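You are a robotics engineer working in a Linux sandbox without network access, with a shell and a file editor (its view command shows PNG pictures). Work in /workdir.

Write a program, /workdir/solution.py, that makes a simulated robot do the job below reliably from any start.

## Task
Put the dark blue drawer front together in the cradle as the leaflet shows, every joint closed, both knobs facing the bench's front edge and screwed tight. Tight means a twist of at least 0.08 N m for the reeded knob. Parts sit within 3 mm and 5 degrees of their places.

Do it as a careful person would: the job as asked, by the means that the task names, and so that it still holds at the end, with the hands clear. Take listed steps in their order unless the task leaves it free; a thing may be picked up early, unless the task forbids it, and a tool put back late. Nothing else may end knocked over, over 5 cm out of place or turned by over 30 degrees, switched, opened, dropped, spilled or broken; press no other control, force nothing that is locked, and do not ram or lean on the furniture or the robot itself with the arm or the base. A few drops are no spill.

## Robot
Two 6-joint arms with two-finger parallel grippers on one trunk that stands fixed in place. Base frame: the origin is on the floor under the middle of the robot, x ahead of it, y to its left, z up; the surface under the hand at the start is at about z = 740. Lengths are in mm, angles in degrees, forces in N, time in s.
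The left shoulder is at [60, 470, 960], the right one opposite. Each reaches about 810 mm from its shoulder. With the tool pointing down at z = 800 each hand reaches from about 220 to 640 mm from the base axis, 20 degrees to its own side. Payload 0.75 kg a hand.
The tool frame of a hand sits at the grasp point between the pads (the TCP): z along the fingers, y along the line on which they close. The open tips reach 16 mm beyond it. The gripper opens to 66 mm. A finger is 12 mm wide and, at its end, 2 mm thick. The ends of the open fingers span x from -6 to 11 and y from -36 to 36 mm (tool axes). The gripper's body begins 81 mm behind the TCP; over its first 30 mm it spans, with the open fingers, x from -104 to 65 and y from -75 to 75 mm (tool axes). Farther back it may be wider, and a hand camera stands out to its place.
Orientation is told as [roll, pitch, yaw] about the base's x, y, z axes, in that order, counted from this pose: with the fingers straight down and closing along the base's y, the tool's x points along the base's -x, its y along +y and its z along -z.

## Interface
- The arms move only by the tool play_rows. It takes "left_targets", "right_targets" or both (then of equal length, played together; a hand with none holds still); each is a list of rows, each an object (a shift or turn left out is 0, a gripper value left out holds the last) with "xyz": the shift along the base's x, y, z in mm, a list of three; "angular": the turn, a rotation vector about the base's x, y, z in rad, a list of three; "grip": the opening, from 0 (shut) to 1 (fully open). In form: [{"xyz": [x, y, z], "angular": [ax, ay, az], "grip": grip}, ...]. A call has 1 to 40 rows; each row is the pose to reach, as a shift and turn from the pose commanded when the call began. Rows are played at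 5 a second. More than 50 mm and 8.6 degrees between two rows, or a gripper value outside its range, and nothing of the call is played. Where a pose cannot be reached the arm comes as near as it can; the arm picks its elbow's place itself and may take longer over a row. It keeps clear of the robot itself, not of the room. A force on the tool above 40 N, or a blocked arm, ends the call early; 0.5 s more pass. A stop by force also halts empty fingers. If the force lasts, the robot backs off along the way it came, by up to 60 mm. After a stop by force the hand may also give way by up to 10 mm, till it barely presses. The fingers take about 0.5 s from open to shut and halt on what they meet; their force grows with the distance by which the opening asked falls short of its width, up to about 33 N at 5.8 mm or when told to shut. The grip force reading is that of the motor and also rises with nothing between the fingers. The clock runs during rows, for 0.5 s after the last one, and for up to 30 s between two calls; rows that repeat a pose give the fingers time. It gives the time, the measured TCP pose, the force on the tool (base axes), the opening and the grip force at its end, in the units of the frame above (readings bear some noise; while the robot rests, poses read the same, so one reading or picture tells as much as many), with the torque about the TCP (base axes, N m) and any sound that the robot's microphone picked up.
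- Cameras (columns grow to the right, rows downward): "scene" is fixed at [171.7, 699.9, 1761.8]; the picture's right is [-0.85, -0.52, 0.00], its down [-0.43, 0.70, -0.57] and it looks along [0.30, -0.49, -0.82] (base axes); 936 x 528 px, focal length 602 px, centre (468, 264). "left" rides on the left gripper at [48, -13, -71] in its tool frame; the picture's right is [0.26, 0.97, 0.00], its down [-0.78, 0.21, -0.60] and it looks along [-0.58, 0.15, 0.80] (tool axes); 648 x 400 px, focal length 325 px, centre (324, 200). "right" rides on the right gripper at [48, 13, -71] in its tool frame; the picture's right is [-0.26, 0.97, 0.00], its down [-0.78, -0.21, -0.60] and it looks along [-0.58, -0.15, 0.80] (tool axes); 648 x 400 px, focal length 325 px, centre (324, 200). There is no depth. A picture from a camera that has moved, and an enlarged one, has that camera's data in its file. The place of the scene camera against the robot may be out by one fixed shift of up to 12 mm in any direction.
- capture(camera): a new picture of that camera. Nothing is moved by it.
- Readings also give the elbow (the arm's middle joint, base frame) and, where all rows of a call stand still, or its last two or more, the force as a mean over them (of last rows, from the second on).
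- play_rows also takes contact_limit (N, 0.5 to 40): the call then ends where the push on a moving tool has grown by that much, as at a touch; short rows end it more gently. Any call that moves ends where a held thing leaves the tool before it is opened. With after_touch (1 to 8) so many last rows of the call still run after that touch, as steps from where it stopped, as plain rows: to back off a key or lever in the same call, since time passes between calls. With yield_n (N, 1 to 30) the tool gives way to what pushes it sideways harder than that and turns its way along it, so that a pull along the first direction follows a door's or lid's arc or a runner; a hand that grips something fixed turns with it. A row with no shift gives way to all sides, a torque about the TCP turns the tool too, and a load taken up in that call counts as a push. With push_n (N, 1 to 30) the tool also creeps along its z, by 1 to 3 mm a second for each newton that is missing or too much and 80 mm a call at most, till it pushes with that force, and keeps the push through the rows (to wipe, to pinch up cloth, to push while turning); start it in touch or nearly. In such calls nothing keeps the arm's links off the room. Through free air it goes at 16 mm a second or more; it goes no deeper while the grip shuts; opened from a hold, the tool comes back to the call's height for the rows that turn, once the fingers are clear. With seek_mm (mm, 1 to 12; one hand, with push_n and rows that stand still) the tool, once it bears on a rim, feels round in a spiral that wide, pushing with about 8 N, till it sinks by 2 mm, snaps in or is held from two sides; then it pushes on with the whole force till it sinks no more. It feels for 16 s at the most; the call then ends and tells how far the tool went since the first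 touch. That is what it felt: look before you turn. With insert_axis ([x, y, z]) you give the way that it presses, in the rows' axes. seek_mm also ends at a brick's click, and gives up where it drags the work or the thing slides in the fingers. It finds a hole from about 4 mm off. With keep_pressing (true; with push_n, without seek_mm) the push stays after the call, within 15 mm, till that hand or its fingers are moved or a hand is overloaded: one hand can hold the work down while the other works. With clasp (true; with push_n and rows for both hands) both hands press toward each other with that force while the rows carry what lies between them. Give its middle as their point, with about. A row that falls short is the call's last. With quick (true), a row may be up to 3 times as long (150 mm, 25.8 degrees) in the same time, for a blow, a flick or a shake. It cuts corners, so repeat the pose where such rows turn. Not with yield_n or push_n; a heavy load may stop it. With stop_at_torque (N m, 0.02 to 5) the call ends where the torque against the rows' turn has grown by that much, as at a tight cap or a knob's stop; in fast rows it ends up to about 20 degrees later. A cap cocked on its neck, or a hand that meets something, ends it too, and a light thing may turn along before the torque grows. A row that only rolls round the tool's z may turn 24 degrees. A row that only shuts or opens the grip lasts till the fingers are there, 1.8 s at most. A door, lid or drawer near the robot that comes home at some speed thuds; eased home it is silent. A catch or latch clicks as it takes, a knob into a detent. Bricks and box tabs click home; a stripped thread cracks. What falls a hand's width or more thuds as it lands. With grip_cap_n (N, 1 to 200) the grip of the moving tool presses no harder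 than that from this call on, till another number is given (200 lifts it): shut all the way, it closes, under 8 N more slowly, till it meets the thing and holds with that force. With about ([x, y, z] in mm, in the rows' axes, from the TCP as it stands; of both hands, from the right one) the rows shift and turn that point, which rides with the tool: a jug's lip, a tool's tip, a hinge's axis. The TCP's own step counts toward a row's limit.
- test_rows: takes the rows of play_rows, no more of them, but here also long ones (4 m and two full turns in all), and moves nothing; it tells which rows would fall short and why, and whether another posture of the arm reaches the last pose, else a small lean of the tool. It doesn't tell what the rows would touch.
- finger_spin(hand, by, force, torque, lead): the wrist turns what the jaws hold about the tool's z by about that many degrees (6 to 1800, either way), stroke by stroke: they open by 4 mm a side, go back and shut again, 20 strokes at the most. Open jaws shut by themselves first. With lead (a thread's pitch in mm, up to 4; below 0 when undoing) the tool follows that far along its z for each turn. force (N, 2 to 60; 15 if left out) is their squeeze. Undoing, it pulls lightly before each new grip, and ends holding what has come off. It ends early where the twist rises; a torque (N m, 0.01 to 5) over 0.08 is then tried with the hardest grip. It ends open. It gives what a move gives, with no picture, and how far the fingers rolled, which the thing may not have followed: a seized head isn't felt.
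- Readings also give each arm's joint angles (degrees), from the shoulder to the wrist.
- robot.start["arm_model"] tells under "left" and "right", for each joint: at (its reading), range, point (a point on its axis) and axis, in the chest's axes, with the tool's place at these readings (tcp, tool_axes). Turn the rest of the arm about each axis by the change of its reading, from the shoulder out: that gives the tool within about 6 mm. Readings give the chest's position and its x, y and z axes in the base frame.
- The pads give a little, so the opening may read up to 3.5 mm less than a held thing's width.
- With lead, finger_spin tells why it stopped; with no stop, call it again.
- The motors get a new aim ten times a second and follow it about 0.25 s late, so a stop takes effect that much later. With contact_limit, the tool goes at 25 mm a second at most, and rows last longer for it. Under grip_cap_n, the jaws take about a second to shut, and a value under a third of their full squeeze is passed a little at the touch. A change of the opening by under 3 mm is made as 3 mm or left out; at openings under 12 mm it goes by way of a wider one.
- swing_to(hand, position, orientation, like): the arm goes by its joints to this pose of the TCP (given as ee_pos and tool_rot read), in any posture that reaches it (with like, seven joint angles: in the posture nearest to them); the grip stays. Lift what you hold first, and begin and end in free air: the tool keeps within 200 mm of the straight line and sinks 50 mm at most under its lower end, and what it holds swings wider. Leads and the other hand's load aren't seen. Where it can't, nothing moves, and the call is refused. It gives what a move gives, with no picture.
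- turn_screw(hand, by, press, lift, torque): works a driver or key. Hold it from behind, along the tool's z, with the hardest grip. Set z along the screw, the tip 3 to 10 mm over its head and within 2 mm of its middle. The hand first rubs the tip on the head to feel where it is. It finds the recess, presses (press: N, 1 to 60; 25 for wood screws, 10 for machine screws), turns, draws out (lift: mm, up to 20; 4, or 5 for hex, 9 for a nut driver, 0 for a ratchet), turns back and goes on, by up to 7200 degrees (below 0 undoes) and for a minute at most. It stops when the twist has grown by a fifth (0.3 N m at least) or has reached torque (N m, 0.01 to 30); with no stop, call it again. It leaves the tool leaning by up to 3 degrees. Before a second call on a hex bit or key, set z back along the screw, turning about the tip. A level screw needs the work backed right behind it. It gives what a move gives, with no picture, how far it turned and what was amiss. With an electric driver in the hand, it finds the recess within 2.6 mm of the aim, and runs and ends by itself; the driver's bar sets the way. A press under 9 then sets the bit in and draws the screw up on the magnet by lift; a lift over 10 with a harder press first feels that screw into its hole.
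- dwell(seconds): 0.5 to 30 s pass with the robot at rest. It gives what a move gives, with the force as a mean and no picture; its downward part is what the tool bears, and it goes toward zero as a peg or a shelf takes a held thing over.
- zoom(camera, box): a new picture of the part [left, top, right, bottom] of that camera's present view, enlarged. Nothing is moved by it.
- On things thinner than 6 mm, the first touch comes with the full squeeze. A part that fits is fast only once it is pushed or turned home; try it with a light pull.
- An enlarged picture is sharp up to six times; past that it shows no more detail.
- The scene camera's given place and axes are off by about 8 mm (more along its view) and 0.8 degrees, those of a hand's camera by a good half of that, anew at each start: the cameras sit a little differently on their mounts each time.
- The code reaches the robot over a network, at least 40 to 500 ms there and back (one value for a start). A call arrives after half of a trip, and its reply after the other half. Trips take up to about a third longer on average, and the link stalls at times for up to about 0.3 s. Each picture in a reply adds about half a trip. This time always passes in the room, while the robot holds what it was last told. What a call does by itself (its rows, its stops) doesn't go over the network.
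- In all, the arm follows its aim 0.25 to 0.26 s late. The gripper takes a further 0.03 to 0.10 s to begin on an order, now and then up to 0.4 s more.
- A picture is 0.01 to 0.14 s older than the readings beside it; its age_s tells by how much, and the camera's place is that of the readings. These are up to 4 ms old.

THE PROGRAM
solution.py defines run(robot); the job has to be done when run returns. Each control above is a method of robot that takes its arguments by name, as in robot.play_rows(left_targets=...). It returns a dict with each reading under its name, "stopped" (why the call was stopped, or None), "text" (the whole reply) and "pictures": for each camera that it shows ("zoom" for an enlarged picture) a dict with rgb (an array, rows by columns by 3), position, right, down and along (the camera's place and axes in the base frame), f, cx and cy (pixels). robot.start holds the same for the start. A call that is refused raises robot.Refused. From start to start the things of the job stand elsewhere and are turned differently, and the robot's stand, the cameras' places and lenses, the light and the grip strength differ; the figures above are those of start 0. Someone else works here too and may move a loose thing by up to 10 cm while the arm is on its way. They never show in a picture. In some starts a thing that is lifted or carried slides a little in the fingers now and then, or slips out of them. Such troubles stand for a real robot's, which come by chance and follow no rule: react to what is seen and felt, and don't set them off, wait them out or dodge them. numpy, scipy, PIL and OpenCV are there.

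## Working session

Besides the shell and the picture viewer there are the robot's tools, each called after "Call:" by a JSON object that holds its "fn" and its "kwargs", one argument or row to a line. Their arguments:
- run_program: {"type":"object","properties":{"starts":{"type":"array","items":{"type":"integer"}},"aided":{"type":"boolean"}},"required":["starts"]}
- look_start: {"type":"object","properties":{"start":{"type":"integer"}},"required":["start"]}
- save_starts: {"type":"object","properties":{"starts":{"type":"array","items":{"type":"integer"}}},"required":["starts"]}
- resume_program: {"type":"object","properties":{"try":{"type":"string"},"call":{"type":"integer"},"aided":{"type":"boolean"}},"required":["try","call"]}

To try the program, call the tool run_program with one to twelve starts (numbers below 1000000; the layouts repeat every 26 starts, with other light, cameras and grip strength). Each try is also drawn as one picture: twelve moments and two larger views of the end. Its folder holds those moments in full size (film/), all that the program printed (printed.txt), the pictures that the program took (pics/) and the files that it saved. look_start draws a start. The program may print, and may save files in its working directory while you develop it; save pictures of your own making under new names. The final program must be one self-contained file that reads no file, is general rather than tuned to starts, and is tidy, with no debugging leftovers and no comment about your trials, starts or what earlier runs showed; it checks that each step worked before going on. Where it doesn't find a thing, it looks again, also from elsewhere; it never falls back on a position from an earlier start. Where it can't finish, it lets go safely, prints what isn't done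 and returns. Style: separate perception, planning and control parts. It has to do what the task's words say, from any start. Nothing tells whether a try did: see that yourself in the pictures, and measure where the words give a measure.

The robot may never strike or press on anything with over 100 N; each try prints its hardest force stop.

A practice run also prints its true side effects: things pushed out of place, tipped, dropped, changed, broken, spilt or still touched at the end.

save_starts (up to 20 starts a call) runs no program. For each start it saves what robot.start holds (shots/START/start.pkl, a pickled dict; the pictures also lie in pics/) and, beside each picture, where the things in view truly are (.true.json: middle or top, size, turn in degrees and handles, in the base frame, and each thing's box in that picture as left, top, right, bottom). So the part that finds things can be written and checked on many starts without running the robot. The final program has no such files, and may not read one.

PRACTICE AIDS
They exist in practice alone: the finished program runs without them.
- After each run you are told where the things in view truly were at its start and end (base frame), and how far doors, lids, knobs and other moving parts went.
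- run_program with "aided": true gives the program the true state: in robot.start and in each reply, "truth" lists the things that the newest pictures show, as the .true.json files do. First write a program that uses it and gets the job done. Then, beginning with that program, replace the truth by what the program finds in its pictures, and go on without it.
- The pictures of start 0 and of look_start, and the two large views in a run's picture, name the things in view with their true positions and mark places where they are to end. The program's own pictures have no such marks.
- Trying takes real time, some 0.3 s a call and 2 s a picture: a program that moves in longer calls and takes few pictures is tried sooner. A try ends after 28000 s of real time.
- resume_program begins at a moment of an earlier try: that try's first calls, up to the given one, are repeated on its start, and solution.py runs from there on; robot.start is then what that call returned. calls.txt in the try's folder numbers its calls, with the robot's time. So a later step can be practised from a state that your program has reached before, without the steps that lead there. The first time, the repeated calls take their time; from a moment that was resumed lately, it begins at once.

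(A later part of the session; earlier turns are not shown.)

```bash
cd /workdir; cat dev/b_parts.py dev/e_search.py
```

```text
# ======================================================================================
# Models: what things look like
# ======================================================================================

PAINT, WOOD, PLY, BENCH, BRASS, STEEL, ROBOT, GREEN, UNKNOWN = range(9)


def contrast_table():
    """Weights of the relative change in brightness, warmth and green on passing from one material to another."""
    table = np.zeros((9, 9, 3))
    pairs = {(PAINT, BENCH): (0.37, 0.58, 0.1), (PAINT, PLY): (0.38, 0.71, 0.14), (PAINT, WOOD): (0.2, 1.0, 0.22),
             (PAINT, BRASS): (0.06, 0.72, 0.64), (PAINT, STEEL): (0.36, 1.23, 0.35), (PAINT, GREEN): (0.33, 0.46, 0.81),
             (PAINT, ROBOT): (0.16, 2.07, 0.37), (PAINT, UNKNOWN): (0.27, 0.84, 0.42),
             (WOOD, BENCH): (-0.08, -1.82, -1.1), (WOOD, PLY): (0.13, -2.09, 0.36), (PLY, BENCH): (-0.67, -3.47, -2.05),
             (BRASS, BENCH): (-0.04, -0.97, 0), (BRASS, PLY): (0, -1.0, 0), (STEEL, PLY): (0.4, 1.0, 0),
             (ROBOT, BENCH): (0.5, 0, 0), (ROBOT, PLY): (0.5, 0.1, 0), (ROBOT, WOOD): (0.41, 1.23, 0.27),
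             (ROBOT, BRASS): (-0.04, 1.59, -1.22), (ROBOT, UNKNOWN): (0.5, 0, 0)}
    for (a, b), weights in pairs.items():
        table[a, b], table[b, a] = weights, -np.array(weights)
    return table


CONTRAST = contrast_table()


# ======================================================================================
# Models: the parts. Their axes are those of the finished front: x to its back, y to the left, z up.
# ======================================================================================

BENCH_Z, BENCH_FRONT = 740.0, 270.0
PLATE, RAIL_HEIGHT, UPRIGHT_HEIGHT, TENON, GROOVE = 12.0, 45.0, 100.0, 20.0, 10.0
STILE_Y, PANEL_Y, STUD, THREAD, KNOB_WIDTH = 157.5, 78.75, 12.0, 5.0, 30.0
HALF_TURN_X, HALF_TURN_Y, HALF_TURN_Z = (pose(np.diag(2 * axis - 1)) for axis in np.eye(3))
FACE_UP, FACE_DOWN = rot_y(np.pi / 2), rot_y(-np.pi / 2)


class Kind:
    """A kind of thing: its shape, its mass in kg, the turns that leave it the same and the attitudes it can rest in."""

    def __init__(self, name, solids, mass=0.0, symmetries=(), rests=(FACE_UP,)):
        self.name, self.shape, self.mass, self.rests = name, Shape(solids), mass, rests
        self.symmetries = [np.eye(4), *symmetries]
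        self.blocks = [(s.centre, np.ptp(s.points, axis=0) / 2) for s in solids]
        self.probes = np.vstack([surface_points(*block) for block in self.blocks])


def surface_points(centre, half, spacing=24):
    """Points all over a box."""
    ticks = [np.linspace(-h, h, int(2 * h / spacing) + 2) for h in half]
    grid = np.array(list(itertools.product(*ticks)))
    return centre + grid[(np.abs(grid) >= half - 1e-9).any(1)]


def upright(name, low, high, symmetries):
    """A stile or muntin whose tenons reach from y = low to high. A stile's groove is on its +y side."""
    tenons = [box((7.8, high - low, TENON + 4), (0, (low + high) / 2, s * 58), WOOD, 1.2) for s in (-1, 1)]
    body = box((20, 45, UPRIGHT_HEIGHT), material=PAINT, bevel=1.2)
    return Kind(name, [body] + tenons, 0.055, symmetries, (FACE_UP, FACE_DOWN))


def cradle_solids():
    solids = [box((80, 410, PLATE), (0, 0, PLATE / 2), PLY, 1.8)]
    for s in (-1, 1):
        solids.append(box((60.5, 19.6, 26), (0, s * 190.4, 21), WOOD, 1.8))
        solids += [box((20, 70, 26), (t * 20.5, s * 125, 21), WOOD, 1.8) for t in (-1, 1)]
    return solids


RAIL = Kind("rail", [box((20, 360, RAIL_HEIGHT), material=PAINT, bevel=1.2)], 0.17, [HALF_TURN_Z],
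            (FACE_UP, FACE_DOWN, np.eye(3), rot_x(np.pi)))
STILE = upright("stile", -15.5, 12.5, [HALF_TURN_Y])
MUNTIN = upright("muntin", -12.5, 12.5, [HALF_TURN_X, HALF_TURN_Y, HALF_TURN_Z])
PANEL = Kind("panel", [box((8, 130, 118), material=PAINT, bevel=1.1), turned([(2.5, 4), (2.5, 4 + STUD)], STEEL, 12)],
             0.075, [HALF_TURN_X])
KNOB = Kind("knob", [turned([(6.5, 14.5), (13.5, 16), (15.3, 19), (15.3, 24.8), (12.2, 28.9)], BRASS, rims=(3, 4)),
                     turned([(11, 0), (11, 3), (6.5, 5)], BRASS), turned([(6.5, 5), (6.5, 14.5)], BRASS)],
            0.04, [pose(rot_x(turn * DEG)) for turn in range(30, 360, 30)])
CRADLE = Kind("cradle", cradle_solids())
BENCH_TOP = Shape([box((700, 1900, 30), (BENCH_FRONT + 365, 0, BENCH_Z - 15), BENCH),
                   box((15, 1900, 30), (BENCH_FRONT + 7.5, 0, BENCH_Z - 15), GREEN)], 0)


# ======================================================================================
# Models: the robot's body
# ======================================================================================


def finger_shape(side):
    """A finger in tool axes, shut. Only its blade is exact."""
    def section(back, thickness):
        return [(x, side * y, 16 - back) for x in (-1.5 - 0.35 * back, 8.5 + 0.211 * back)
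                for y in (0.095 * back, thickness)]

    blade = section(0, 1.26) + section(44.1, 19.43) + section(64, 25.36)
    bulge = [(16.8 + 10.65 * np.cos(a), side * y, -50.1 + 10.65 * np.sin(a))
             for a in np.arange(-90, 60, 20) * DEG for y in (6.3 - np.sin(a), 25.1)]
    bulge += [(x, side * y, -35.7) for x in (0, 19) for y in (4.9, 22.1)] + [(0, side * 25.1, -60.8)]
    return Shape([Solid(blade, ROBOT), Solid(bulge, ROBOT), box((40, 35, 28), (0, side * 24.5, -67), ROBOT)], 1)


def finger_probes(side):
    """Points on the outline of a finger."""
    return np.array([(x, side * y, 16 - back) for back in (0, 8, 18, 30, 44, 58, 70)
                     for x in (-1.5 - 0.37 * back, 3.5, 8.5 + (0.22 if back < 50 else 0.3) * back)
                     for y in (0.095 * back, min(2 + 0.41 * back, 30))])


def hand_spheres(hand):
    """Rows of centre (tool axes) and radius that cover a hand behind its fingers."""
    y = 13 * SIDE[hand]
    return np.array([(0, k * 27, -88, 24) for k in range(-2, 3)]
                    + [(0, 0, z, 42) for z in (-125, -155, -185)]
                    + [(-84, 0, -110, 29), (-52, 0, -120, 24), (54, y, -79, 15), (34, y, -88, 11)], float)


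FINGERS = {side: finger_shape(side) for side in (-1, 1)}
FINGER_PROBES = {side: finger_probes(side) for side in (-1, 1)}
HAND_SPHERES = {hand: hand_spheres(hand) for hand in SIDE}
HAND_BODY = Shape([box((46, 156, 30), (0, 0, -93), ROBOT), box((76, 96, 140), (0, 0, -165), ROBOT),
                   box((84, 52, 62), (-72, 0, -113), ROBOT), box((46, 50, 18), (44, 0, -89), ROBOT)], 0)
FOREARM_BODY = Shape([box((90, 104, 400), (0, 0, 130), ROBOT)], 0)
UPPER_ARM_BODY = Shape([box((110, 100, 400), (-30, 0, 140), ROBOT)], 0)
PLATFORM = (np.array([-80, 0, 415.0]), np.array([255, 700, 415.0]))
ROBOT_BASE = Shape([box(2 * PLATFORM[1], PLATFORM[0], ROBOT)]
                   + [box((170, 170, 180), shoulder(hand) - 50 * EZ, ROBOT) for hand in SIDE], 0)


# ======================================================================================
# Perception: finding things anywhere on the bench
# ======================================================================================


def silhouette(picture, camera, placed):
    """A mask of the pixels that some (pose, shape) pairs cover."""
    mask = np.zeros(picture.size[::-1], np.uint8)
    for T, shape in placed:
        for solid in shape.solids:
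            points = apply(inverse(camera) @ T, solid.points)
            a, b = points[solid.edges[:, 0]], points[solid.edges[:, 1]]
            cut = (a[:, 2] < 20) != (b[:, 2] < 20)
            share = (20 - a[cut, 2:]) / (b[cut, 2:] - a[cut, 2:])
            points = np.vstack([points[points[:, 2] >= 20], a[cut] + share * (b[cut] - a[cut])])
            if len(points) > 2:
                pixels = np.clip(picture.pixels(np.eye(4), points)[0], -30000, 30000).astype(np.int32)
                cv2.fillConvexPoly(mask, cv2.convexHull(pixels), 1)
    return mask


class BenchMap:
    """Some pictures laid over the bench: at a chosen height, where it shows paint, wood, brass or paper."""

    CELL = 3.0
    XS, YS = np.arange(BENCH_FRONT - 30, 830, CELL), np.arange(-780, 820, CELL)

    def __init__(self, sights):
        """Each sight is a picture, its camera's pose and the mask of what hides the bench in it."""
        self.layers, self.maps = [], {}
        grid = self._grid(BENCH_Z)[15::6, ::6]
        for picture, camera, hidden in sights:
            free = 1 - cv2.dilate(hidden, np.ones((7, 7), np.uint8))
            pixels, depth = picture.pixels(camera, grid)
            pixels = pixels[picture.shows(pixels) & (depth > 0)].astype(int)
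            pixels = pixels[free[pixels[:, 1], pixels[:, 0]] > 0]
            if len(pixels) > 5:
                colours = self._colours(picture.channels, picture.channels[pixels[:, 1], pixels[:, 0]])
                self.layers.append((picture, camera, colours * free[..., None]))

    @staticmethod
    def _colours(channels, samples):
        bench = np.median(samples[samples[:, 0] >= np.median(samples[:, 0])], axis=0)
        light = channels[..., 0] / bench[0]
        warmth = channels[..., 1] / (channels[..., 0] + 0.02) - bench[1] / (bench[0] + 0.02)
        green = channels[..., 2] / (channels[..., 0] + 0.02) - bench[2] / (bench[0] + 0.02)
        paint = np.clip((-warmth - 0.1) / 0.1, 0, 1) * (light < 0.8) * (green < 0.15)
        wood = np.clip((warmth - 0.12) / 0.1, 0, 1) * (light > 0.35)
        brass = np.clip((warmth - 0.55) / 0.2, 0, 1) * (light > 0.1)
        paper = np.clip((-warmth - 0.05) / 0.03, 0, 1)
        return np.dstack([paint, wood * (1 - brass), brass, paper, np.ones_like(light)]).astype(np.float32)

    def _grid(self, height):
        return np.stack([*np.meshgrid(self.XS, self.YS, indexing="ij"), np.full((len(self.XS), len(self.YS)), height)], -1)

    def at(self, height):
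        """Maps of the four colours from -1 (not there) through 0 (unseen) to 1."""
        if height not in self.maps:
            grid, total = self._grid(height), 0
            for picture, camera, colours in self.layers:
                pixels, depth = picture.pixels(camera, grid)
                steepness = (camera[2, 3] - height) / np.linalg.norm(grid - camera[:3, 3], axis=-1)
                weight = (depth > 0) * np.maximum(steepness, 0) ** 4 * np.minimum(picture.f / np.abs(depth), 1)
                total = total + weight[..., None] * cv2.remap(colours, pixels.astype(np.float32), None, cv2.INTER_LINEAR)
            total = total + np.zeros((*grid.shape[:2], 5))
            self.maps[height] = ((2 * total[..., :4] - total[..., 4:]) / (total[..., 4:] + 0.003)).astype(np.float32)
        return self.maps[height]

    def bare(self, footprints):
        """Where the bench was seen with nothing on it or near, or nothing but things with these outlines."""
        colour, known = self.at(BENCH_Z + 10)[..., :3].max(-1), np.zeros((len(self.XS), len(self.YS)), np.uint8)
        for points in footprints:
            cv2.fillConvexPoly(known, cv2.convexHull(self.cells(points)[:, ::-1].astype(np.int32)), 1)
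        near = cv2.dilate(known, np.ones((15, 15), np.uint8)) > 0
        return cv2.erode(((colour < -0.3) | (near & (colour < 0.3)) | (known > 0)).astype(np.uint8), np.ones((5, 5), np.uint8))

    @classmethod
    def cells(cls, points):
        return ((points[:, :2] - (cls.XS[0], cls.YS[0])) / cls.CELL).astype(int)

    def leaflet(self, middle):
        """The points of the bench that the leaflet covers or hides."""
        grid = self._grid(BENCH_Z)
        paper = (self.at(BENCH_Z)[..., 3] > 0.2) & (np.abs(grid[..., 1] - middle) < 720) & (grid[..., 0] > 400)
        paper = cv2.morphologyEx(paper.astype(np.uint8), cv2.MORPH_OPEN, np.ones((7, 7), np.uint8))
        return grid[paper > 0]

    def match(self, pattern, count):
        """The best few (score, pose) pairs of a pattern."""
        values = self.at(pattern.height)[..., pattern.colour]
        rows, columns = np.nonzero(cv2.erode(values, np.ones((3, 3))) > 0.3)
        if not len(rows):
            return []
        border = pattern.reach // 2
        top, left = max(rows.min() - border, 0), max(columns.min() - border, 0)
        values = values[top:rows.max() + border + 1, left:columns.max() + border + 1]
        scores = np.array([cv2.filter2D(values, -1, kernel, borderType=cv2.BORDER_CONSTANT)
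                           for kernel in pattern.kernels])
        best, turn, found = scores.max(0), scores.argmax(0), []
        for _ in range(count):
            i, j = np.unravel_index(best.argmax(), best.shape)
            place = pose(rot_z(pattern.turns[turn[i, j]]), (self.XS[top + i], self.YS[left + j], BENCH_Z))
            found.append((best[i, j], place @ pattern.rest))
            cv2.circle(best, (int(j), int(i)), int(pattern.apart / self.CELL), -1.0, -1)
        return found


class Pattern:
    """What a thing shows from above when it rests in some way: patches of its colour, and a rim without."""

    def __init__(self, kind, attitude, lift, height, colour, patches, turns, apart, least=0.4):
        self.kind, self.colour, self.apart, self.least = kind, colour, apart, least
        self.rest, self.height, self.turns = pose(attitude, lift * EZ), BENCH_Z + height, np.array(turns) * DEG
        self.reach = int(max(np.hypot(abs(x) + a / 2 + 12, abs(y) + b / 2 + 12) for x, y, a, b in patches) / BenchMap.CELL)
        ticks = np.arange(-self.reach, self.reach + 1) * BenchMap.CELL
        xs, ys = np.meshgrid(ticks, ticks, indexing="ij")
        self.kernels = [self._kernel(xs * np.cos(t) + ys * np.sin(t), ys * np.cos(t) - xs * np.sin(t), patches)
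                        for t in self.turns]

    @staticmethod
    def _kernel(xs, ys, patches):
        def area(x, y, a, b):
            cover = (np.clip((a / 2 - np.abs(xs - x)) / BenchMap.CELL + 0.5, 0, 1)
                     * np.clip((b / 2 - np.abs(ys - y)) / BenchMap.CELL + 0.5, 0, 1))
            return cover / cover.sum()

        kernel = 0
        for x, y, a, b in patches:
            rim = sum(area(x + s * (a / 2 + 6), y, 8, b) + area(x, y + s * (b / 2 + 6), a, 8) for s in (-1, 1))
            kernel = kernel + (area(x, y, a - 2, b - 2) / 2 - rim / 8) / len(patches)
        return kernel.astype(np.float32)


PATTERNS = {
    "cradle": [Pattern(CRADLE, np.eye(3), 0, 34, 1,
                       [(0, s * 190, 60, 20) for s in (-1, 1)]
                       + [(t * 20.5, s * 125, 20, 70) for s in (-1, 1) for t in (-1, 1)], range(-40, 41, 2), 100, 0.15)],
    "rail": [Pattern(RAIL, np.eye(3), 22.5, 45, 0, [(0, 0, 20, 360)], range(-90, 90, 2), 25),
             Pattern(RAIL, FACE_UP, 10, 20, 0, [(0, 0, 45, 360)], range(-90, 90, 2), 40)],
    "panel": [Pattern(PANEL, FACE_UP, 10, 14, 0, [(0, 0, 118, 130)], range(-90, 90, 4), 80)],
    "upright": [Pattern(MUNTIN, FACE_UP, 10, 20, 0, [(0, 0, 100, 45)], range(-90, 90, 5), 40),
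                Pattern(MUNTIN, rot_x(np.pi / 2), 22.5, 45, 0, [(0, 0, 20, 100)], range(-90, 90, 5), 25)],
    "knob": [Pattern(KNOB, FACE_UP, 0, 20, 2, [(0, 0, 26, 26)], (0, 45), 25)],
}
```

```bash
cd /workdir; cat dev/d_belief.py
```

```text
# ======================================================================================
# Perception: the joint estimate of all poses and of the robot's own errors
# ======================================================================================


def as_root(sigma):
    """A root of a covariance, from standard deviations or as it is given."""
    return np.diag(sigma) if np.ndim(sigma) == 1 else sigma


def spread(turn, shift, axes=np.eye(3)):
    """A root of a pose's covariance, from its deviations (degrees and mm) about and along some axes."""
    root = np.zeros((6, 6))
    root[:3, :3], root[3:, 3:] = axes * np.multiply(turn, DEG), axes * shift
    return root


class Belief:
    """Named values (poses or vectors) with one covariance. A pose varies by a turn and shift in its own axes."""

    def __init__(self):
        self.values, self.slots, self.cov = {}, {}, np.zeros((0, 0))

    def put(self, name, value, sigma):
        """Sets a value that owes nothing to the others."""
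        self.drop(name)
        root = as_root(sigma)
        n, size = len(self.cov), len(root)
        self.values[name], self.slots[name] = value, slice(n, n + size)
        self.cov = np.pad(self.cov, (0, size))
        self.cov[n:, n:] = root @ root.T

    def drop(self, name):
        if name in self.slots:
            gone = self.slots.pop(name)
            size = gone.stop - gone.start
            del self.values[name]
            self.cov = np.delete(np.delete(self.cov, gone, 0), gone, 1)
            self.slots = {key: slice(s.start - size, s.stop - size) if s.start > gone.start else s
                          for key, s in self.slots.items()}

    def loosen(self, name, sigma):
        root = as_root(sigma)
        self.cov[self.slots[name], self.slots[name]] += root @ root.T

    def loosen_together(self, changes):
        """Adds one doubt that changes several named values at once."""
        column = np.zeros(len(self.cov))
        for name, change in changes.items():
            column[self.slots[name]] = change
        self.cov = self.cov + np.outer(column, column)

    def turn(self, name, by):
        """Gives a pose other axes of its own."""
        slot, change = self.slots[name], twists(inverse(by))
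        self.values[name] = self.values[name] @ by
        self.cov[slot, :] = change @ self.cov[slot, :]
        self.cov[:, slot] = self.cov[:, slot] @ change.T

    def fade(self, name, keep, sigma):
        """Keeps only a share of what is known of a vector that is otherwise as uncertain as sigma."""
        slot = self.slots[name]
        self.values[name] = keep * self.values[name]
        self.cov[slot, :] *= keep[:, None]
        self.cov[:, slot] *= keep
        self.loosen(name, sigma * np.sqrt(1 - keep ** 2))

    def varied(self, step):
        values = {}
        for name, value in self.values.items():
            part = step[self.slots[name]]
            values[name] = value + part if value.ndim == 1 else value @ pose(rotation(part[:3]), part[3:])
        return values

    def state(self):
        return dict(self.values), dict(self.slots), self.cov.copy()

    def restore(self, state):
        self.values, self.slots, self.cov = dict(state[0]), dict(state[1]), state[2].copy()

    def locate(self, frame, values=None, known=None):
        """A frame's pose, and its twist for a change of each of the belief's numbers."""
        known = {} if known is None else known
        if frame not in known:
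            if frame is None:
                known[frame] = np.eye(4), np.zeros((6, len(self.cov)))
            else:
                values = values or self.values
                known[frame] = frame.place(values, self.slots, *self.locate(frame.parent, values, known))
        return known[frame]

    def pose(self, frame):
        return self.locate(frame)[0]

    def relative(self, frame, against):
        """A frame's pose in another, and the rates of its turn about and shift along its own axes."""
        (T, J), (base, base_rates) = self.locate(frame), self.locate(against)
        return inverse(base) @ T, np.linalg.solve(twists(T), J - base_rates)

    def doubt(self, frame, against=None):
        """The covariance of a frame's pose in another."""
        rates = self.relative(frame, against)[1]
        return rates @ self.cov @ rates.T

    def observe(self, frame, against, measured, sigma):
        """Takes in a measurement of a frame's pose in another."""
        T, rates = self.relative(frame, against)
        error = inverse(T) @ measured
        gain = self.cov @ rates.T @ np.linalg.inv(rates @ self.cov @ rates.T + as_root(sigma) @ as_root(sigma).T)
        self.values = self.varied(gain @ np.r_[rotation_vector(error[:3, :3]), error[:3, 3]])
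        self.cov = self.cov - gain @ rates @ self.cov
        self.cov = (self.cov + self.cov.T) / 2


class Frame:
    """A frame that stands in its parent (None: the base) at a pose of the belief."""

    def __init__(self, name, parent=None):
        self.name, self.parent = name, parent

    def place(self, values, slots, T, J):
        T, J = T @ values[self.name], J.copy()
        J[:, slots[self.name]] += twists(T)
        return T, J


class Fixed:
    """A frame at a known pose in its parent."""

    def __init__(self, T, parent=None):
        self.T, self.parent = T, parent

    def place(self, values, slots, T, J):
        return T @ self.T, J


class ToolFrame:
    """The true tool frame of an arm at some joint readings.

    The arm's errors are offsets and give of the joints and a shift of the shoulder; `play` names
    the small errors of the joints that change with every move.
    """

    ERRORS = np.r_[np.array([0.9, 0.5, 0.5, 2.6, 0.8, 1.4]) * DEG, np.array([0.05, 0.12, 0.5, 0.4]) * DEG, 3, 3, 3]
    PLAY = np.array([0.06, 0.06, 0.08, 0.14, 0.08, 0.14]) * DEG
    parent = None

    def __init__(self, hand, play, q, torques):
        self.hand, self.play, self.q, self.torques = hand, play, q, torques

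    def slack(self, values, torques):
        """How far the joints truly are from their readings."""
        errors = values[self.hand]
        return errors[:6] + np.r_[0, errors[6:10], 0] * torques + values[self.play]

    def place(self, values, slots, T, J):
        posture = Posture(self.hand, self.q + self.slack(values, self.torques))
        rates, J = posture.twists(), J.copy()
        J[:, slots[self.hand]] = np.c_[rates, (rates * self.torques)[:, 1:5], np.eye(6)[:, 3:]]
        J[:, slots[self.play]] = rates
        return shifted(posture.tool, values[self.hand][10:]), J


class View:
    """A picture with its camera's frame and the (frame, shape) pairs of all that may show in it."""

    def __init__(self, picture, camera, bodies):
        self.picture, self.camera, self.bodies = picture, camera, bodies

    def with_bodies(self, bodies):
        return View(self.picture, self.camera, self.bodies + bodies)


class Fit:
    """Moves the belief till the edges of the wanted frames lie on the edges in the views."""

    INDEPENDENT_POINTS = 30

    def __init__(self, belief, views, wanted, spacing=9):
        self.belief, self.views, self.wanted, self.spacing = belief, views, wanted, spacing
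        self.prior = np.linalg.inv(belief.cov)
        self.root = np.linalg.cholesky(belief.cov)
        self.step = np.zeros(len(belief.cov))
        self.information = self.prior
        self.counts = {frame: np.zeros(2) for frame in wanted}

    def run(self, sweep=True):
        self._sample()
        if sweep and self._sweep([[0, 1, 2]], 50):
            self._sample()
            self._sweep([[k] for k in range(6)], 97)
            self._sample()
        for reach, tolerances in ((8, (4.0, 2.5, 1.5)), (4, (1.2, 0.8, 0.7))):
            if reach == 4:
                self._sample()
            for edges in self.edges:
                edges.search(reach, self.spacing)
            for tolerance in tolerances:
                self._descend(tolerance)
        return self

    def reach_out(self):
        """Draws the belief toward edges that lie far off, as the ends of long things may."""
        for tolerances in ((16, 12), (8, 6)):
            self._sample()
            for edges in self.edges:
                edges.search(tolerances[0] + 6, self.spacing)
            for tolerance in tolerances:
                self._descend(tolerance)
        return self

    def total(self):
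        """The numbers of all strong edge points that were found and that were expected."""
        return sum(self.counts.values(), np.zeros(2))

    def support(self, frame):
        """The share of a frame's expected strong edge points that were found in place, and their number."""
        found, expected = self.counts[frame]
        return found / max(expected, 1), expected

    def accept(self):
        self.belief.values = self.belief.varied(self.step)
        cov = np.linalg.inv(self.information)
        self.belief.cov = (cov + cov.T) / 2

    def _placed(self):
        values, known = self.belief.varied(self.step), {}
        return lambda frame: self.belief.locate(frame, values, known)

    def _sample(self):
        locate = self._placed()
        self.seen, self.edges = [], []
        for view in self.views:
            wanted = [b for b, (frame, _) in enumerate(view.bodies) if frame in self.wanted]
            placed = [(locate(frame)[0], shape) for frame, shape in view.bodies]
            edges = Edges(view.picture, locate(view.camera)[0], placed, wanted, self.spacing)
            if len(edges.body):
                self.seen.append(view)
                self.edges.append(edges)

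    def _linearise(self, view, edges, locate):
        numbers = np.unique(edges.body)
        camera, camera_rate = locate(view.camera)
        shift, rates = edges.linearise(camera, {b: locate(view.bodies[b][0])[0] for b in numbers})
        return shift, rates, {b: locate(view.bodies[b][0])[1] - camera_rate for b in numbers}

    def _sweep(self, groups, percentile):
        """Tries a grid along each group of the belief's most telling doubts; False if they are too small for that.

        A grid is fine enough for the given percentile of the points.
        """
        locate, movers = self._placed(), []
        for view, edges in zip(self.seen, self.edges):
            _, rates, relative = self._linearise(view, edges, locate)
            mover = np.zeros((len(rates), 2, len(self.step)))
            for b, J in relative.items():
                mover[edges.body == b] = rates[edges.body == b] @ (J @ self.root)
            movers.append(mover)
        if sum(map(len, movers)) < 6:
            return False
        across = np.vstack([np.einsum("nc,nck->nk", e.normal, m) for e, m in zip(self.edges, movers)])
        modes = np.linalg.svd(across, full_matrices=False)[2][:6]
        moves = np.abs(across @ modes.T)
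        sizes = np.maximum(np.percentile(moves, percentile, axis=0), np.sqrt((moves ** 2).mean(0))) + 1e-6
        if sizes.max() < 2:
            return False
        start, best = modes @ np.linalg.solve(self.root, self.step), np.zeros(6)
        for group in groups:
            pitch = max(1.5, (np.prod(np.maximum(6 * sizes[group], 2)) / 2500) ** (1 / len(group)))
            ticks = [np.arange(-int(3 * s / pitch), int(3 * s / pitch) + 1) * pitch / s if k in group else [best[k]]
                     for k, s in enumerate(sizes)]
            grid = np.array(list(itertools.product(*ticks)))
            grid = grid[(grid[:, group] ** 2).sum(1) < 10]
            score = sum(edges.agreement(np.einsum("nck,gk->ngc", mover @ modes.T, grid), 0.8 + pitch * 0.8)
                        for edges, mover in zip(self.edges, movers))
            best = grid[np.argmax(score / len(across) - 0.002 * ((grid + start) ** 2).sum(1))]
        self.step = self.step + self.root @ (best @ modes)
        return True

    def _descend(self, tolerance):
        locate = self._placed()
        information, pull = self.prior.copy(), -self.prior @ self.step
        self.counts = {frame: np.zeros(2) for frame in self.wanted}
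        for view, edges in zip(self.seen, self.edges):
            shift, rates, relative = self._linearise(view, edges, locate)
            rows = np.einsum("nc,nck->nk", edges.normal, rates)
            noise = np.hypot(0.4, edges.blur * edges.picture.f / edges.depth)
            ways, trust = edges.misfit(shift, np.hypot(tolerance, 2 * noise))
            weight = trust / noise ** 2
            for b, J in relative.items():
                own = edges.body == b
                weighted = rows[own].T * weight[own] * min(1, self.INDEPENDENT_POINTS / own.sum())
                information += J.T @ (weighted @ rows[own]) @ J
                pull += J.T @ (weighted @ ways[own])
                self.counts[view.bodies[b][0]] += (trust[own & edges.sure] > 0.2).sum(), (own & edges.sure).sum()
        self.information = information
        self.step = self.step + np.linalg.solve(information, pull)
```

```bash
cd /workdir; cat dev/y_debug.py dev/z_run.py; cat br.sh lg.sh; grep -n "def \|^[A-Z_, ]* = " dev/a_geom.py | head -60
```

```text
# ---- development only ----
import glob, io, pickle, re, sys, time
np.set_printoptions(precision=1, suppress=True, linewidth=220)
G = globals()
def _registry():
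    R = {}
    for k, v in G.items():
        if isinstance(v, type) and v.__module__ == G["__name__"]: R["c:" + k] = v
        elif isinstance(v, Kind): R["k:" + k] = v; R["s:" + k] = v.shape
        elif isinstance(v, Shape): R["h:" + k] = v
    for k, v in FINGERS.items(): R[f"f:{k}"] = v
    R["robot"] = G.get("ROBOT_NOW", R)
    return R
def dumps(obj):
    ids = {id(v): k for k, v in _registry().items()}
    f = io.BytesIO(); p = pickle.Pickler(f); p.persistent_id = lambda o: ids.get(id(o)); p.dump(obj); return f.getvalue()
def loads(b):
    R = _registry(); u = pickle.Unpickler(io.BytesIO(b)); u.persistent_load = R.__getitem__; return u.load()
class Counting:
    def __init__(self, robot):
        self._r, self.start, self.Refused, self.n, self.last = robot, robot.start, robot.Refused, 0, robot.start; self.time = robot.start['time']
    def __getattr__(self, name):
        def call(**kw):
            self.n += 1; self.last = r = getattr(self._r, name)(**kw); self.time = r.get('time', self.time)
            if "truth" in r:
                tt = r["truth"]; TRUTH["raw"] = tt
                if name in ("capture", "zoom"): TRUTH["now"] = (TRUTH.get("now", []) if TRUTH.get("n") == self.n - 1 else []) + [x for x in tt if "centre" in x]; TRUTH["n"] = self.n
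            if r.get("stopped") or name in ("finger_spin",) or re.search("sound|hear|crack|click|thud", r["text"]): say("  !", name, r.get("stopped"), "|", " ".join(l for l in r["text"].split("\n") if not re.match(r"(left|right|time|chest)", l))[:420])
            return r
        return call
def say(*a):
    r = G.get("ROBOT_NOW")
    if not r: return print(*a)
    with open("log.txt", "a") as f: print("[%d %.0f]" % (r.n, r.time), *a, file=f)
def overlay(rgb, E, gam=0.7):
    im = np.ascontiguousarray((255 * (rgb / 255.) ** gam).astype(np.uint8))
    for e in E:
        t = e.misfit(np.zeros_like(e.pixels), np.full(len(e.pixels), 1.5))[1] if hasattr(e, "offsets") else np.ones(len(e.pixels))
        for u, n, tt, f in zip(e.pixels, e.normal, t, e.firm):
            c = ((0, 255, 0) if f else (0, 220, 255)) if tt > 0.2 else (255, 0, 0)
            tn = np.array([n[1], -n[0]]) * 2
            cv2.line(im, tuple((16 * (u - tn)).astype(int).tolist()), tuple((16 * (u + tn)).astype(int).tolist()), c, 1, cv2.LINE_AA, 4)
    return im
def wrap(cls, name):
    def deco(f):
        old = getattr(cls, name); setattr(cls, name, lambda *a, **k: f(old, *a, **k))
    return deco
@wrap(Scene, "view")
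def _(old, self, camera, raw, *a, **k):
    v = old(self, camera, raw, *a, **k); v.picture.rgb = raw["rgb"]; v.picture.info = {k: x for k, x in raw.items() if k != "rgb"}
    v.picture.call = G["ROBOT_NOW"].n if "ROBOT_NOW" in G else 0
    return v
def draw(scene, views):
    ims = []
    for v in views:
        f = Fit(scene.belief, [v.with_bodies(scene.bodies())], [t.frame for t in scene.things]); f._sample()
        for e in f.edges: e.search(4, 9)
        im = overlay(v.picture.rgb, f.edges); ims.append(cv2.resize(im, None, fx=400 / im.shape[0], fy=400 / im.shape[0], interpolation=cv2.INTER_AREA))
    return np.hstack(ims)
def stash(tag, scene, views, extra=None):
    keep = [(v.picture.rgb, v.picture.channels) for v in views]
    for v in views: v.picture.rgb = v.picture.channels = None
    open(f"{tag}.pkl", "wb").write(dumps((scene, views, extra)))
    for v, k in zip(views, keep): v.picture.rgb, v.picture.channels = k
def describe(scene):
    return " ".join("%s%s" % (t.kind.name[:2] + t.name.split()[1], scene.pose(t)[:3, 3].round().astype(int)) for t in scene.things)
SUP = []
@wrap(Scene, "fit")
def _(old, self, views, things, *a):
    f = old(self, views, things, *a); c = sum(f.counts.values(), np.zeros(2)); SUP.append("%d/%d" % tuple(c)); return f
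TRUTH = {}
def errs(scene, watched):
    tr = TRUTH.get("now")
    if not tr: return ""
    def err(t):
        c = apply(scene.pose(t), (t.kind.probes.min(0) + t.kind.probes.max(0)) / 2)
        m = min(tr, key=lambda x: np.linalg.norm(np.array(x["centre"]) - c)); return c - m["centre"]
    ref = [t for t in scene.things if t.placed and t.kind is RAIL][:1]
    return "ERR " + " ".join(str(err(t) - (err(ref[0]) if ref and t is not ref[0] else 0)) for t in watched)
@wrap(Scene, "track")
def _(old, self, views, watched):
    if "ROBOT_NOW" not in G: return old(self, views, watched)
    n = G["ROBOT_NOW"].n; stash(f"look{n:04d}", self, views, watched); before = {t: self.pose(t) for t in self.things}; held = {t: self.belief.values[t.name] for t in watched}
    SUP.clear(); r = old(self, views, watched)
    cv2.imwrite(f"look{n:04d}.jpg", draw(self, views)[..., ::-1])
    gone = [t.name for t in before if t not in self.things]
    say("    look", " ".join("%s d%.1f/%.1f" % (t.name, gap(held[t], self.belief.values[t.name])[0], gap(held[t], self.belief.values[t.name])[1] / DEG) for t in watched), " ".join(SUP), "LOST" * bool(r), "GONE %s" % gone if gone else "", errs(self, watched))
    return r
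@wrap(Scene, "survey")
def _(old, self, views):
    if "ROBOT_NOW" not in G: return old(self, views)
    n = G["ROBOT_NOW"].n; stash(f"survey{n:04d}", self, views); t0 = time.process_time()
    r = old(self, views); say("survey tied", len(r), "of", len(views), describe(self), self.missing(), "%.0fs" % (time.process_time() - t0))
    return r
def checkpoint(job):
    r = G["ROBOT_NOW"]
    if "time" not in r.last: r.dwell(seconds=0.5)
    say("checkpoint"); open("state%04d_t%.2f.pkl" % (r.n, r.last["time"]), "wb").write(dumps(job))
def restore(robot):
    """The job as it was saved at the moment that this run resumes."""
    G["ROBOT_NOW"] = r = Counting(robot)
    if robot.start["time"] > 0:
        start = os.getcwd().split("start")[-1].split("_")[0]
        f = sorted(glob.glob("/workdir/runs/*start%s*/state*_t%.2f.pkl" % (start, robot.start["time"])))[-1]
        r.n = int(f.split("state")[-1][:4]); print("resumed", f)
        return r, loads(open(f, "rb").read())
    return r, None
def gd(g): return 'w%d at%s z%s x%s'%(g.width,g.tool[:3,3].round(),g.tool[:3,2].round(1),g.tool[:3,0].round(1))
@wrap(Fitter,"pick")
def _(old,self,thing,o):
    say("PICK",thing.name,o.arm.hand,gd(o.grasp),"cost %.1f"%o.cost,"q",(o.arm.q/DEG).round(),getattr(o,'slot',None) and o.slot.title); old(self,thing,o); say("  held",gd(self.grasp_of(thing)),"width",self.scene.opening[o.arm.hand])
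@wrap(Fitter,"pass_on")
def _(old,self,thing,o):
    say("PASS",thing.name,gd(o.grasp),"cost %.1f"%o.cost,o.pose[:3,3]); old(self,thing,o); say("  held",gd(self.grasp_of(thing)),"width",self.scene.opening[thing.holder])
@wrap(Fitter,"lay_down")
def _(old,self,thing,o):
    say("LAY",thing.name,o.pose[:3,3],"cost %.1f"%o.cost); old(self,thing,o)
@wrap(Fitter,"insert")
def _(old,self,slot,thing,o):
    say("INSERT",slot.title,thing.holder,"cost %.1f"%o.cost,"q",(o.arm.q/DEG).round()); return old(self,slot,thing,o)
@wrap(Fitter,"offsets")
def _(old,self,slot,thing,*a):
    r=old(self,slot,thing,*a); K=slot.socket(self.scene.pose); T=inverse(K)@self.scene.pose(thing); B=inverse(self.scene.pose(self.scene.cradle))@K
    say("    lift %.1f..%.1f aside %.1f"%(r[0].min(),r[0].max(),r[1].max()),(T[:3,3]-slot.offset[:3,3]),"rot",rotation_vector(T[:3,:3]@slot.offset[:3,:3].T)/DEG,"lean %.1f"%(np.arcsin(B[0,2])/DEG),"F",np.array(self.arms.reply[thing.holder+"_ft_force"]).round() if thing.holder else ""); return r
@wrap(Fitter,"step_in")
def _(old,self,slot,thing,entry,nudge):
    say("  STEP",slot.title,entry,nudge); return old(self,slot,thing,entry,nudge)
@wrap(Fitter,"push_home")
def _(old,self,slot,thing,force):
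    say("  PUSH",slot.title,force); return old(self,slot,thing,force)
@wrap(Fitter,"twist")
def _(old,self,hand,moves,sq):
    r=old(self,hand,moves,sq); say("  twist",[(o,round(a/DEG)) for o,a in moves],sq,"%.2f"%r,self.scene.opening[hand],self.arms.reply[hand+"_ee_pos"]); return r
@wrap(Fitter,"pull_tight")
def _(old,self,*a):
    r=old(self,*a); say("TIGHT",r); return r
@wrap(Fitter,"reseat")
def _(old,self,slot):
    say("RESEAT",slot.title); return old(self,slot)
@wrap(Fitter,"tighten")
def _(old,self,slot,rail):
    say("TIGHTEN",slot.title); return old(self,slot,rail)
@wrap(Fitter,"steady")
def _(old,self,o,rail,cams):
    say("STEADY",o.arm.hand,gd(o.grasp),"cost %.1f"%o.cost); old(self,o,rail,cams); S=self.scene; h=o.arm.hand
    say("  steady miss",(S.tool(h)-rail.nominal(S.pose(S.cradle))@o.grasp.tool)[:3,3],"F",self.arms.reply[h+"_ft_force"])
@wrap(Job,"inspect")
def _(old,self):
    r=old(self); c=self.scene.pose(self.scene.cradle)
    say("INSPECT",[s.title for s in r]," ".join(str((inverse(c)@self.scene.pose(s.thing))[:3,3]-s.nominal(np.eye(4))[:3,3]) for s in self.slots if s.thing))
    say("  TRUE",sorted({(x["name"].split()[-1][:2],*map(int,x["centre"])) for x in TRUTH.get("now",[]) if x["name"]!="leaflet"})); return r
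@wrap(Job,"advance")
def _(old,self):
    if self.scene.things: checkpoint(self)
    return old(self)
@wrap(Job,"recover")
def _(old,self,trouble):
    import traceback
    say("SETBACK",repr(trouble)[:110],[f.name for f in traceback.extract_tb(trouble.__traceback__) if f.name not in ("<lambda>","_")][2:]); return old(self,trouble)
@wrap(Fitter,"centre_on")
def _(old,self,hand,slot):
    r=old(self,hand,slot); S=self.scene; say("  knob lift %.1f at"%r,apply(inverse(slot.nominal(S.pose(S.cradle))),S.pose(slot.thing)[:3,3]),"true",sorted({(x["name"].split()[-1][:2],*map(int,x["centre"])) for x in TRUTH.get("now",[]) if x["name"].split()[-1] in ("panel","knob","rail")}),"F other",self.arms.reply[other(hand)+"_ft_force"]); return r
def upgrade(job):
    """Brings a job that was saved by older code up to date."""
    if not hasattr(job,"top"):
        new=assembly()
        for a,b in zip(sum(job.steps,[]),sum(new,[])): b.thing,b.fast=a.thing,getattr(a,"fast",bool(a.thing))
        job.steps=new; job.slots=[s for st in new[1:] for s in st]; job.top=new[-2][0]; job.faults=[]; job.moved=set(); job.steadying=None
        for t in job.scene.things:
            if t.grasp: t.grasp.planned=True
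    for k,v in dict(failures=0,corrections=0,stale=False).items(): job.__dict__.setdefault(k,v)
    return job
def run(robot):
    import traceback
    robot,job=restore(robot)
    try:
        job=upgrade(job or Job(robot)); job.SETBACKS=7; job.PIECES_OF_WORK=36
        job.carry_out(); say("END",job.report()); print(job.report())
    except Exception:
        say("CRASH",traceback.format_exc()[-900:]); print(traceback.format_exc().strip().split("\n")[-1]); checkpoint(job)
#!/bin/bash
# br.sh NNN: brief logs of a batch
for d in /workdir/runs/$1_start*; do echo "== $(basename $d)"; grep '^\[' $d/log.txt | grep "${G:-SETBACK\|RESEAT\|STEADY\|PICK\|PASS\|LAY\|INSERT\|!\|GONE\|survey\|TIGHT\|PRESS\|INSPECT\|END\|CRASH}" | sed -E 's/ at\[.*\] cost/ c/; s/ q \[[^]]*\]//; s/(survey tied [0-9]+ of [0-9]+).*(\[[^]]*\] [0-9]+s)/\1 \2/' | cut -c1-${W:-200}; done
#!/bin/bash
# lg.sh dir [pattern]: the log without tracebacks
grep -v '^ \|^$\|^<' /workdir/runs/$1/log.txt | grep -v checkpoint | cut -c1-${W:-170}
24:DEG = np.pi / 180
25:EX, EY, EZ = np.eye(3)
28:def unit(v):
33:def cross(a, b):
39:def rot_x(a):
44:def rot_y(a):
49:def rot_z(a):
54:def rotation(vector):
58:def rotation_vector(R):
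66:def pose(R=None, p=(0, 0, 0)):
67:    T = np.eye(4)
74:def inverse(T):
78:def apply(T, points):
82:def shifted(T, by):
87:def axes_from(z, y):
94:def gap(A, B):
100:def blend(A, B, t):
105:def best_fit(points, targets, weights):
108:    U, _, V = np.linalg.svd(((targets - b).T * weights) @ (points - a))
109:    R = U @ np.diag([1, 1, np.linalg.det(U @ V)]) @ V
113:def twists(T):
116:    J = np.zeros((6, 6))
125:    def __init__(self, points, material, creases=()):
140:def box(size, centre=(0, 0, 0), material=None, bevel=0.0):
155:def turned(profile, material, sides=24, rims=()):
157:    def ring(radius, height, phase):
170:    def __init__(self, solids, sharp=None):
188:SIDE = {"left": -1, "right": 1}
189:UPPER_ARM, ELBOW_OFFSET, FOREARM, HAND_LENGTH = 305.85, 11.23 * DEG, 300.0, 199.7
190:JOINT_LOW = np.array([-175, -104, 2, -175, -105, -175]) * DEG
191:JOINT_HIGH = np.array([175, 70, 178, 175, 126, 175]) * DEG
192:TOOL_DOWN = np.diag([-1.0, 1.0, -1.0])
193:FULL_OPENING, HARDEST_GRIP = 66.0, 200
196:def other(hand):
200:def shoulder(hand):
207:    def __init__(self, hand, q):
222:    def twists(self):
225:    def weight_torques(self, load=0.0, load_at=(0, 0, 0)):
237:def joint_angles(hand, tool):
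248:    M = (rot_z(heading) @ rot_y(lift + bend)).T @ tool[:3, :3]
253:def tool_reading(reply, hand):
258:def camera_reading(picture):
262:def nominal_mount(hand):
```

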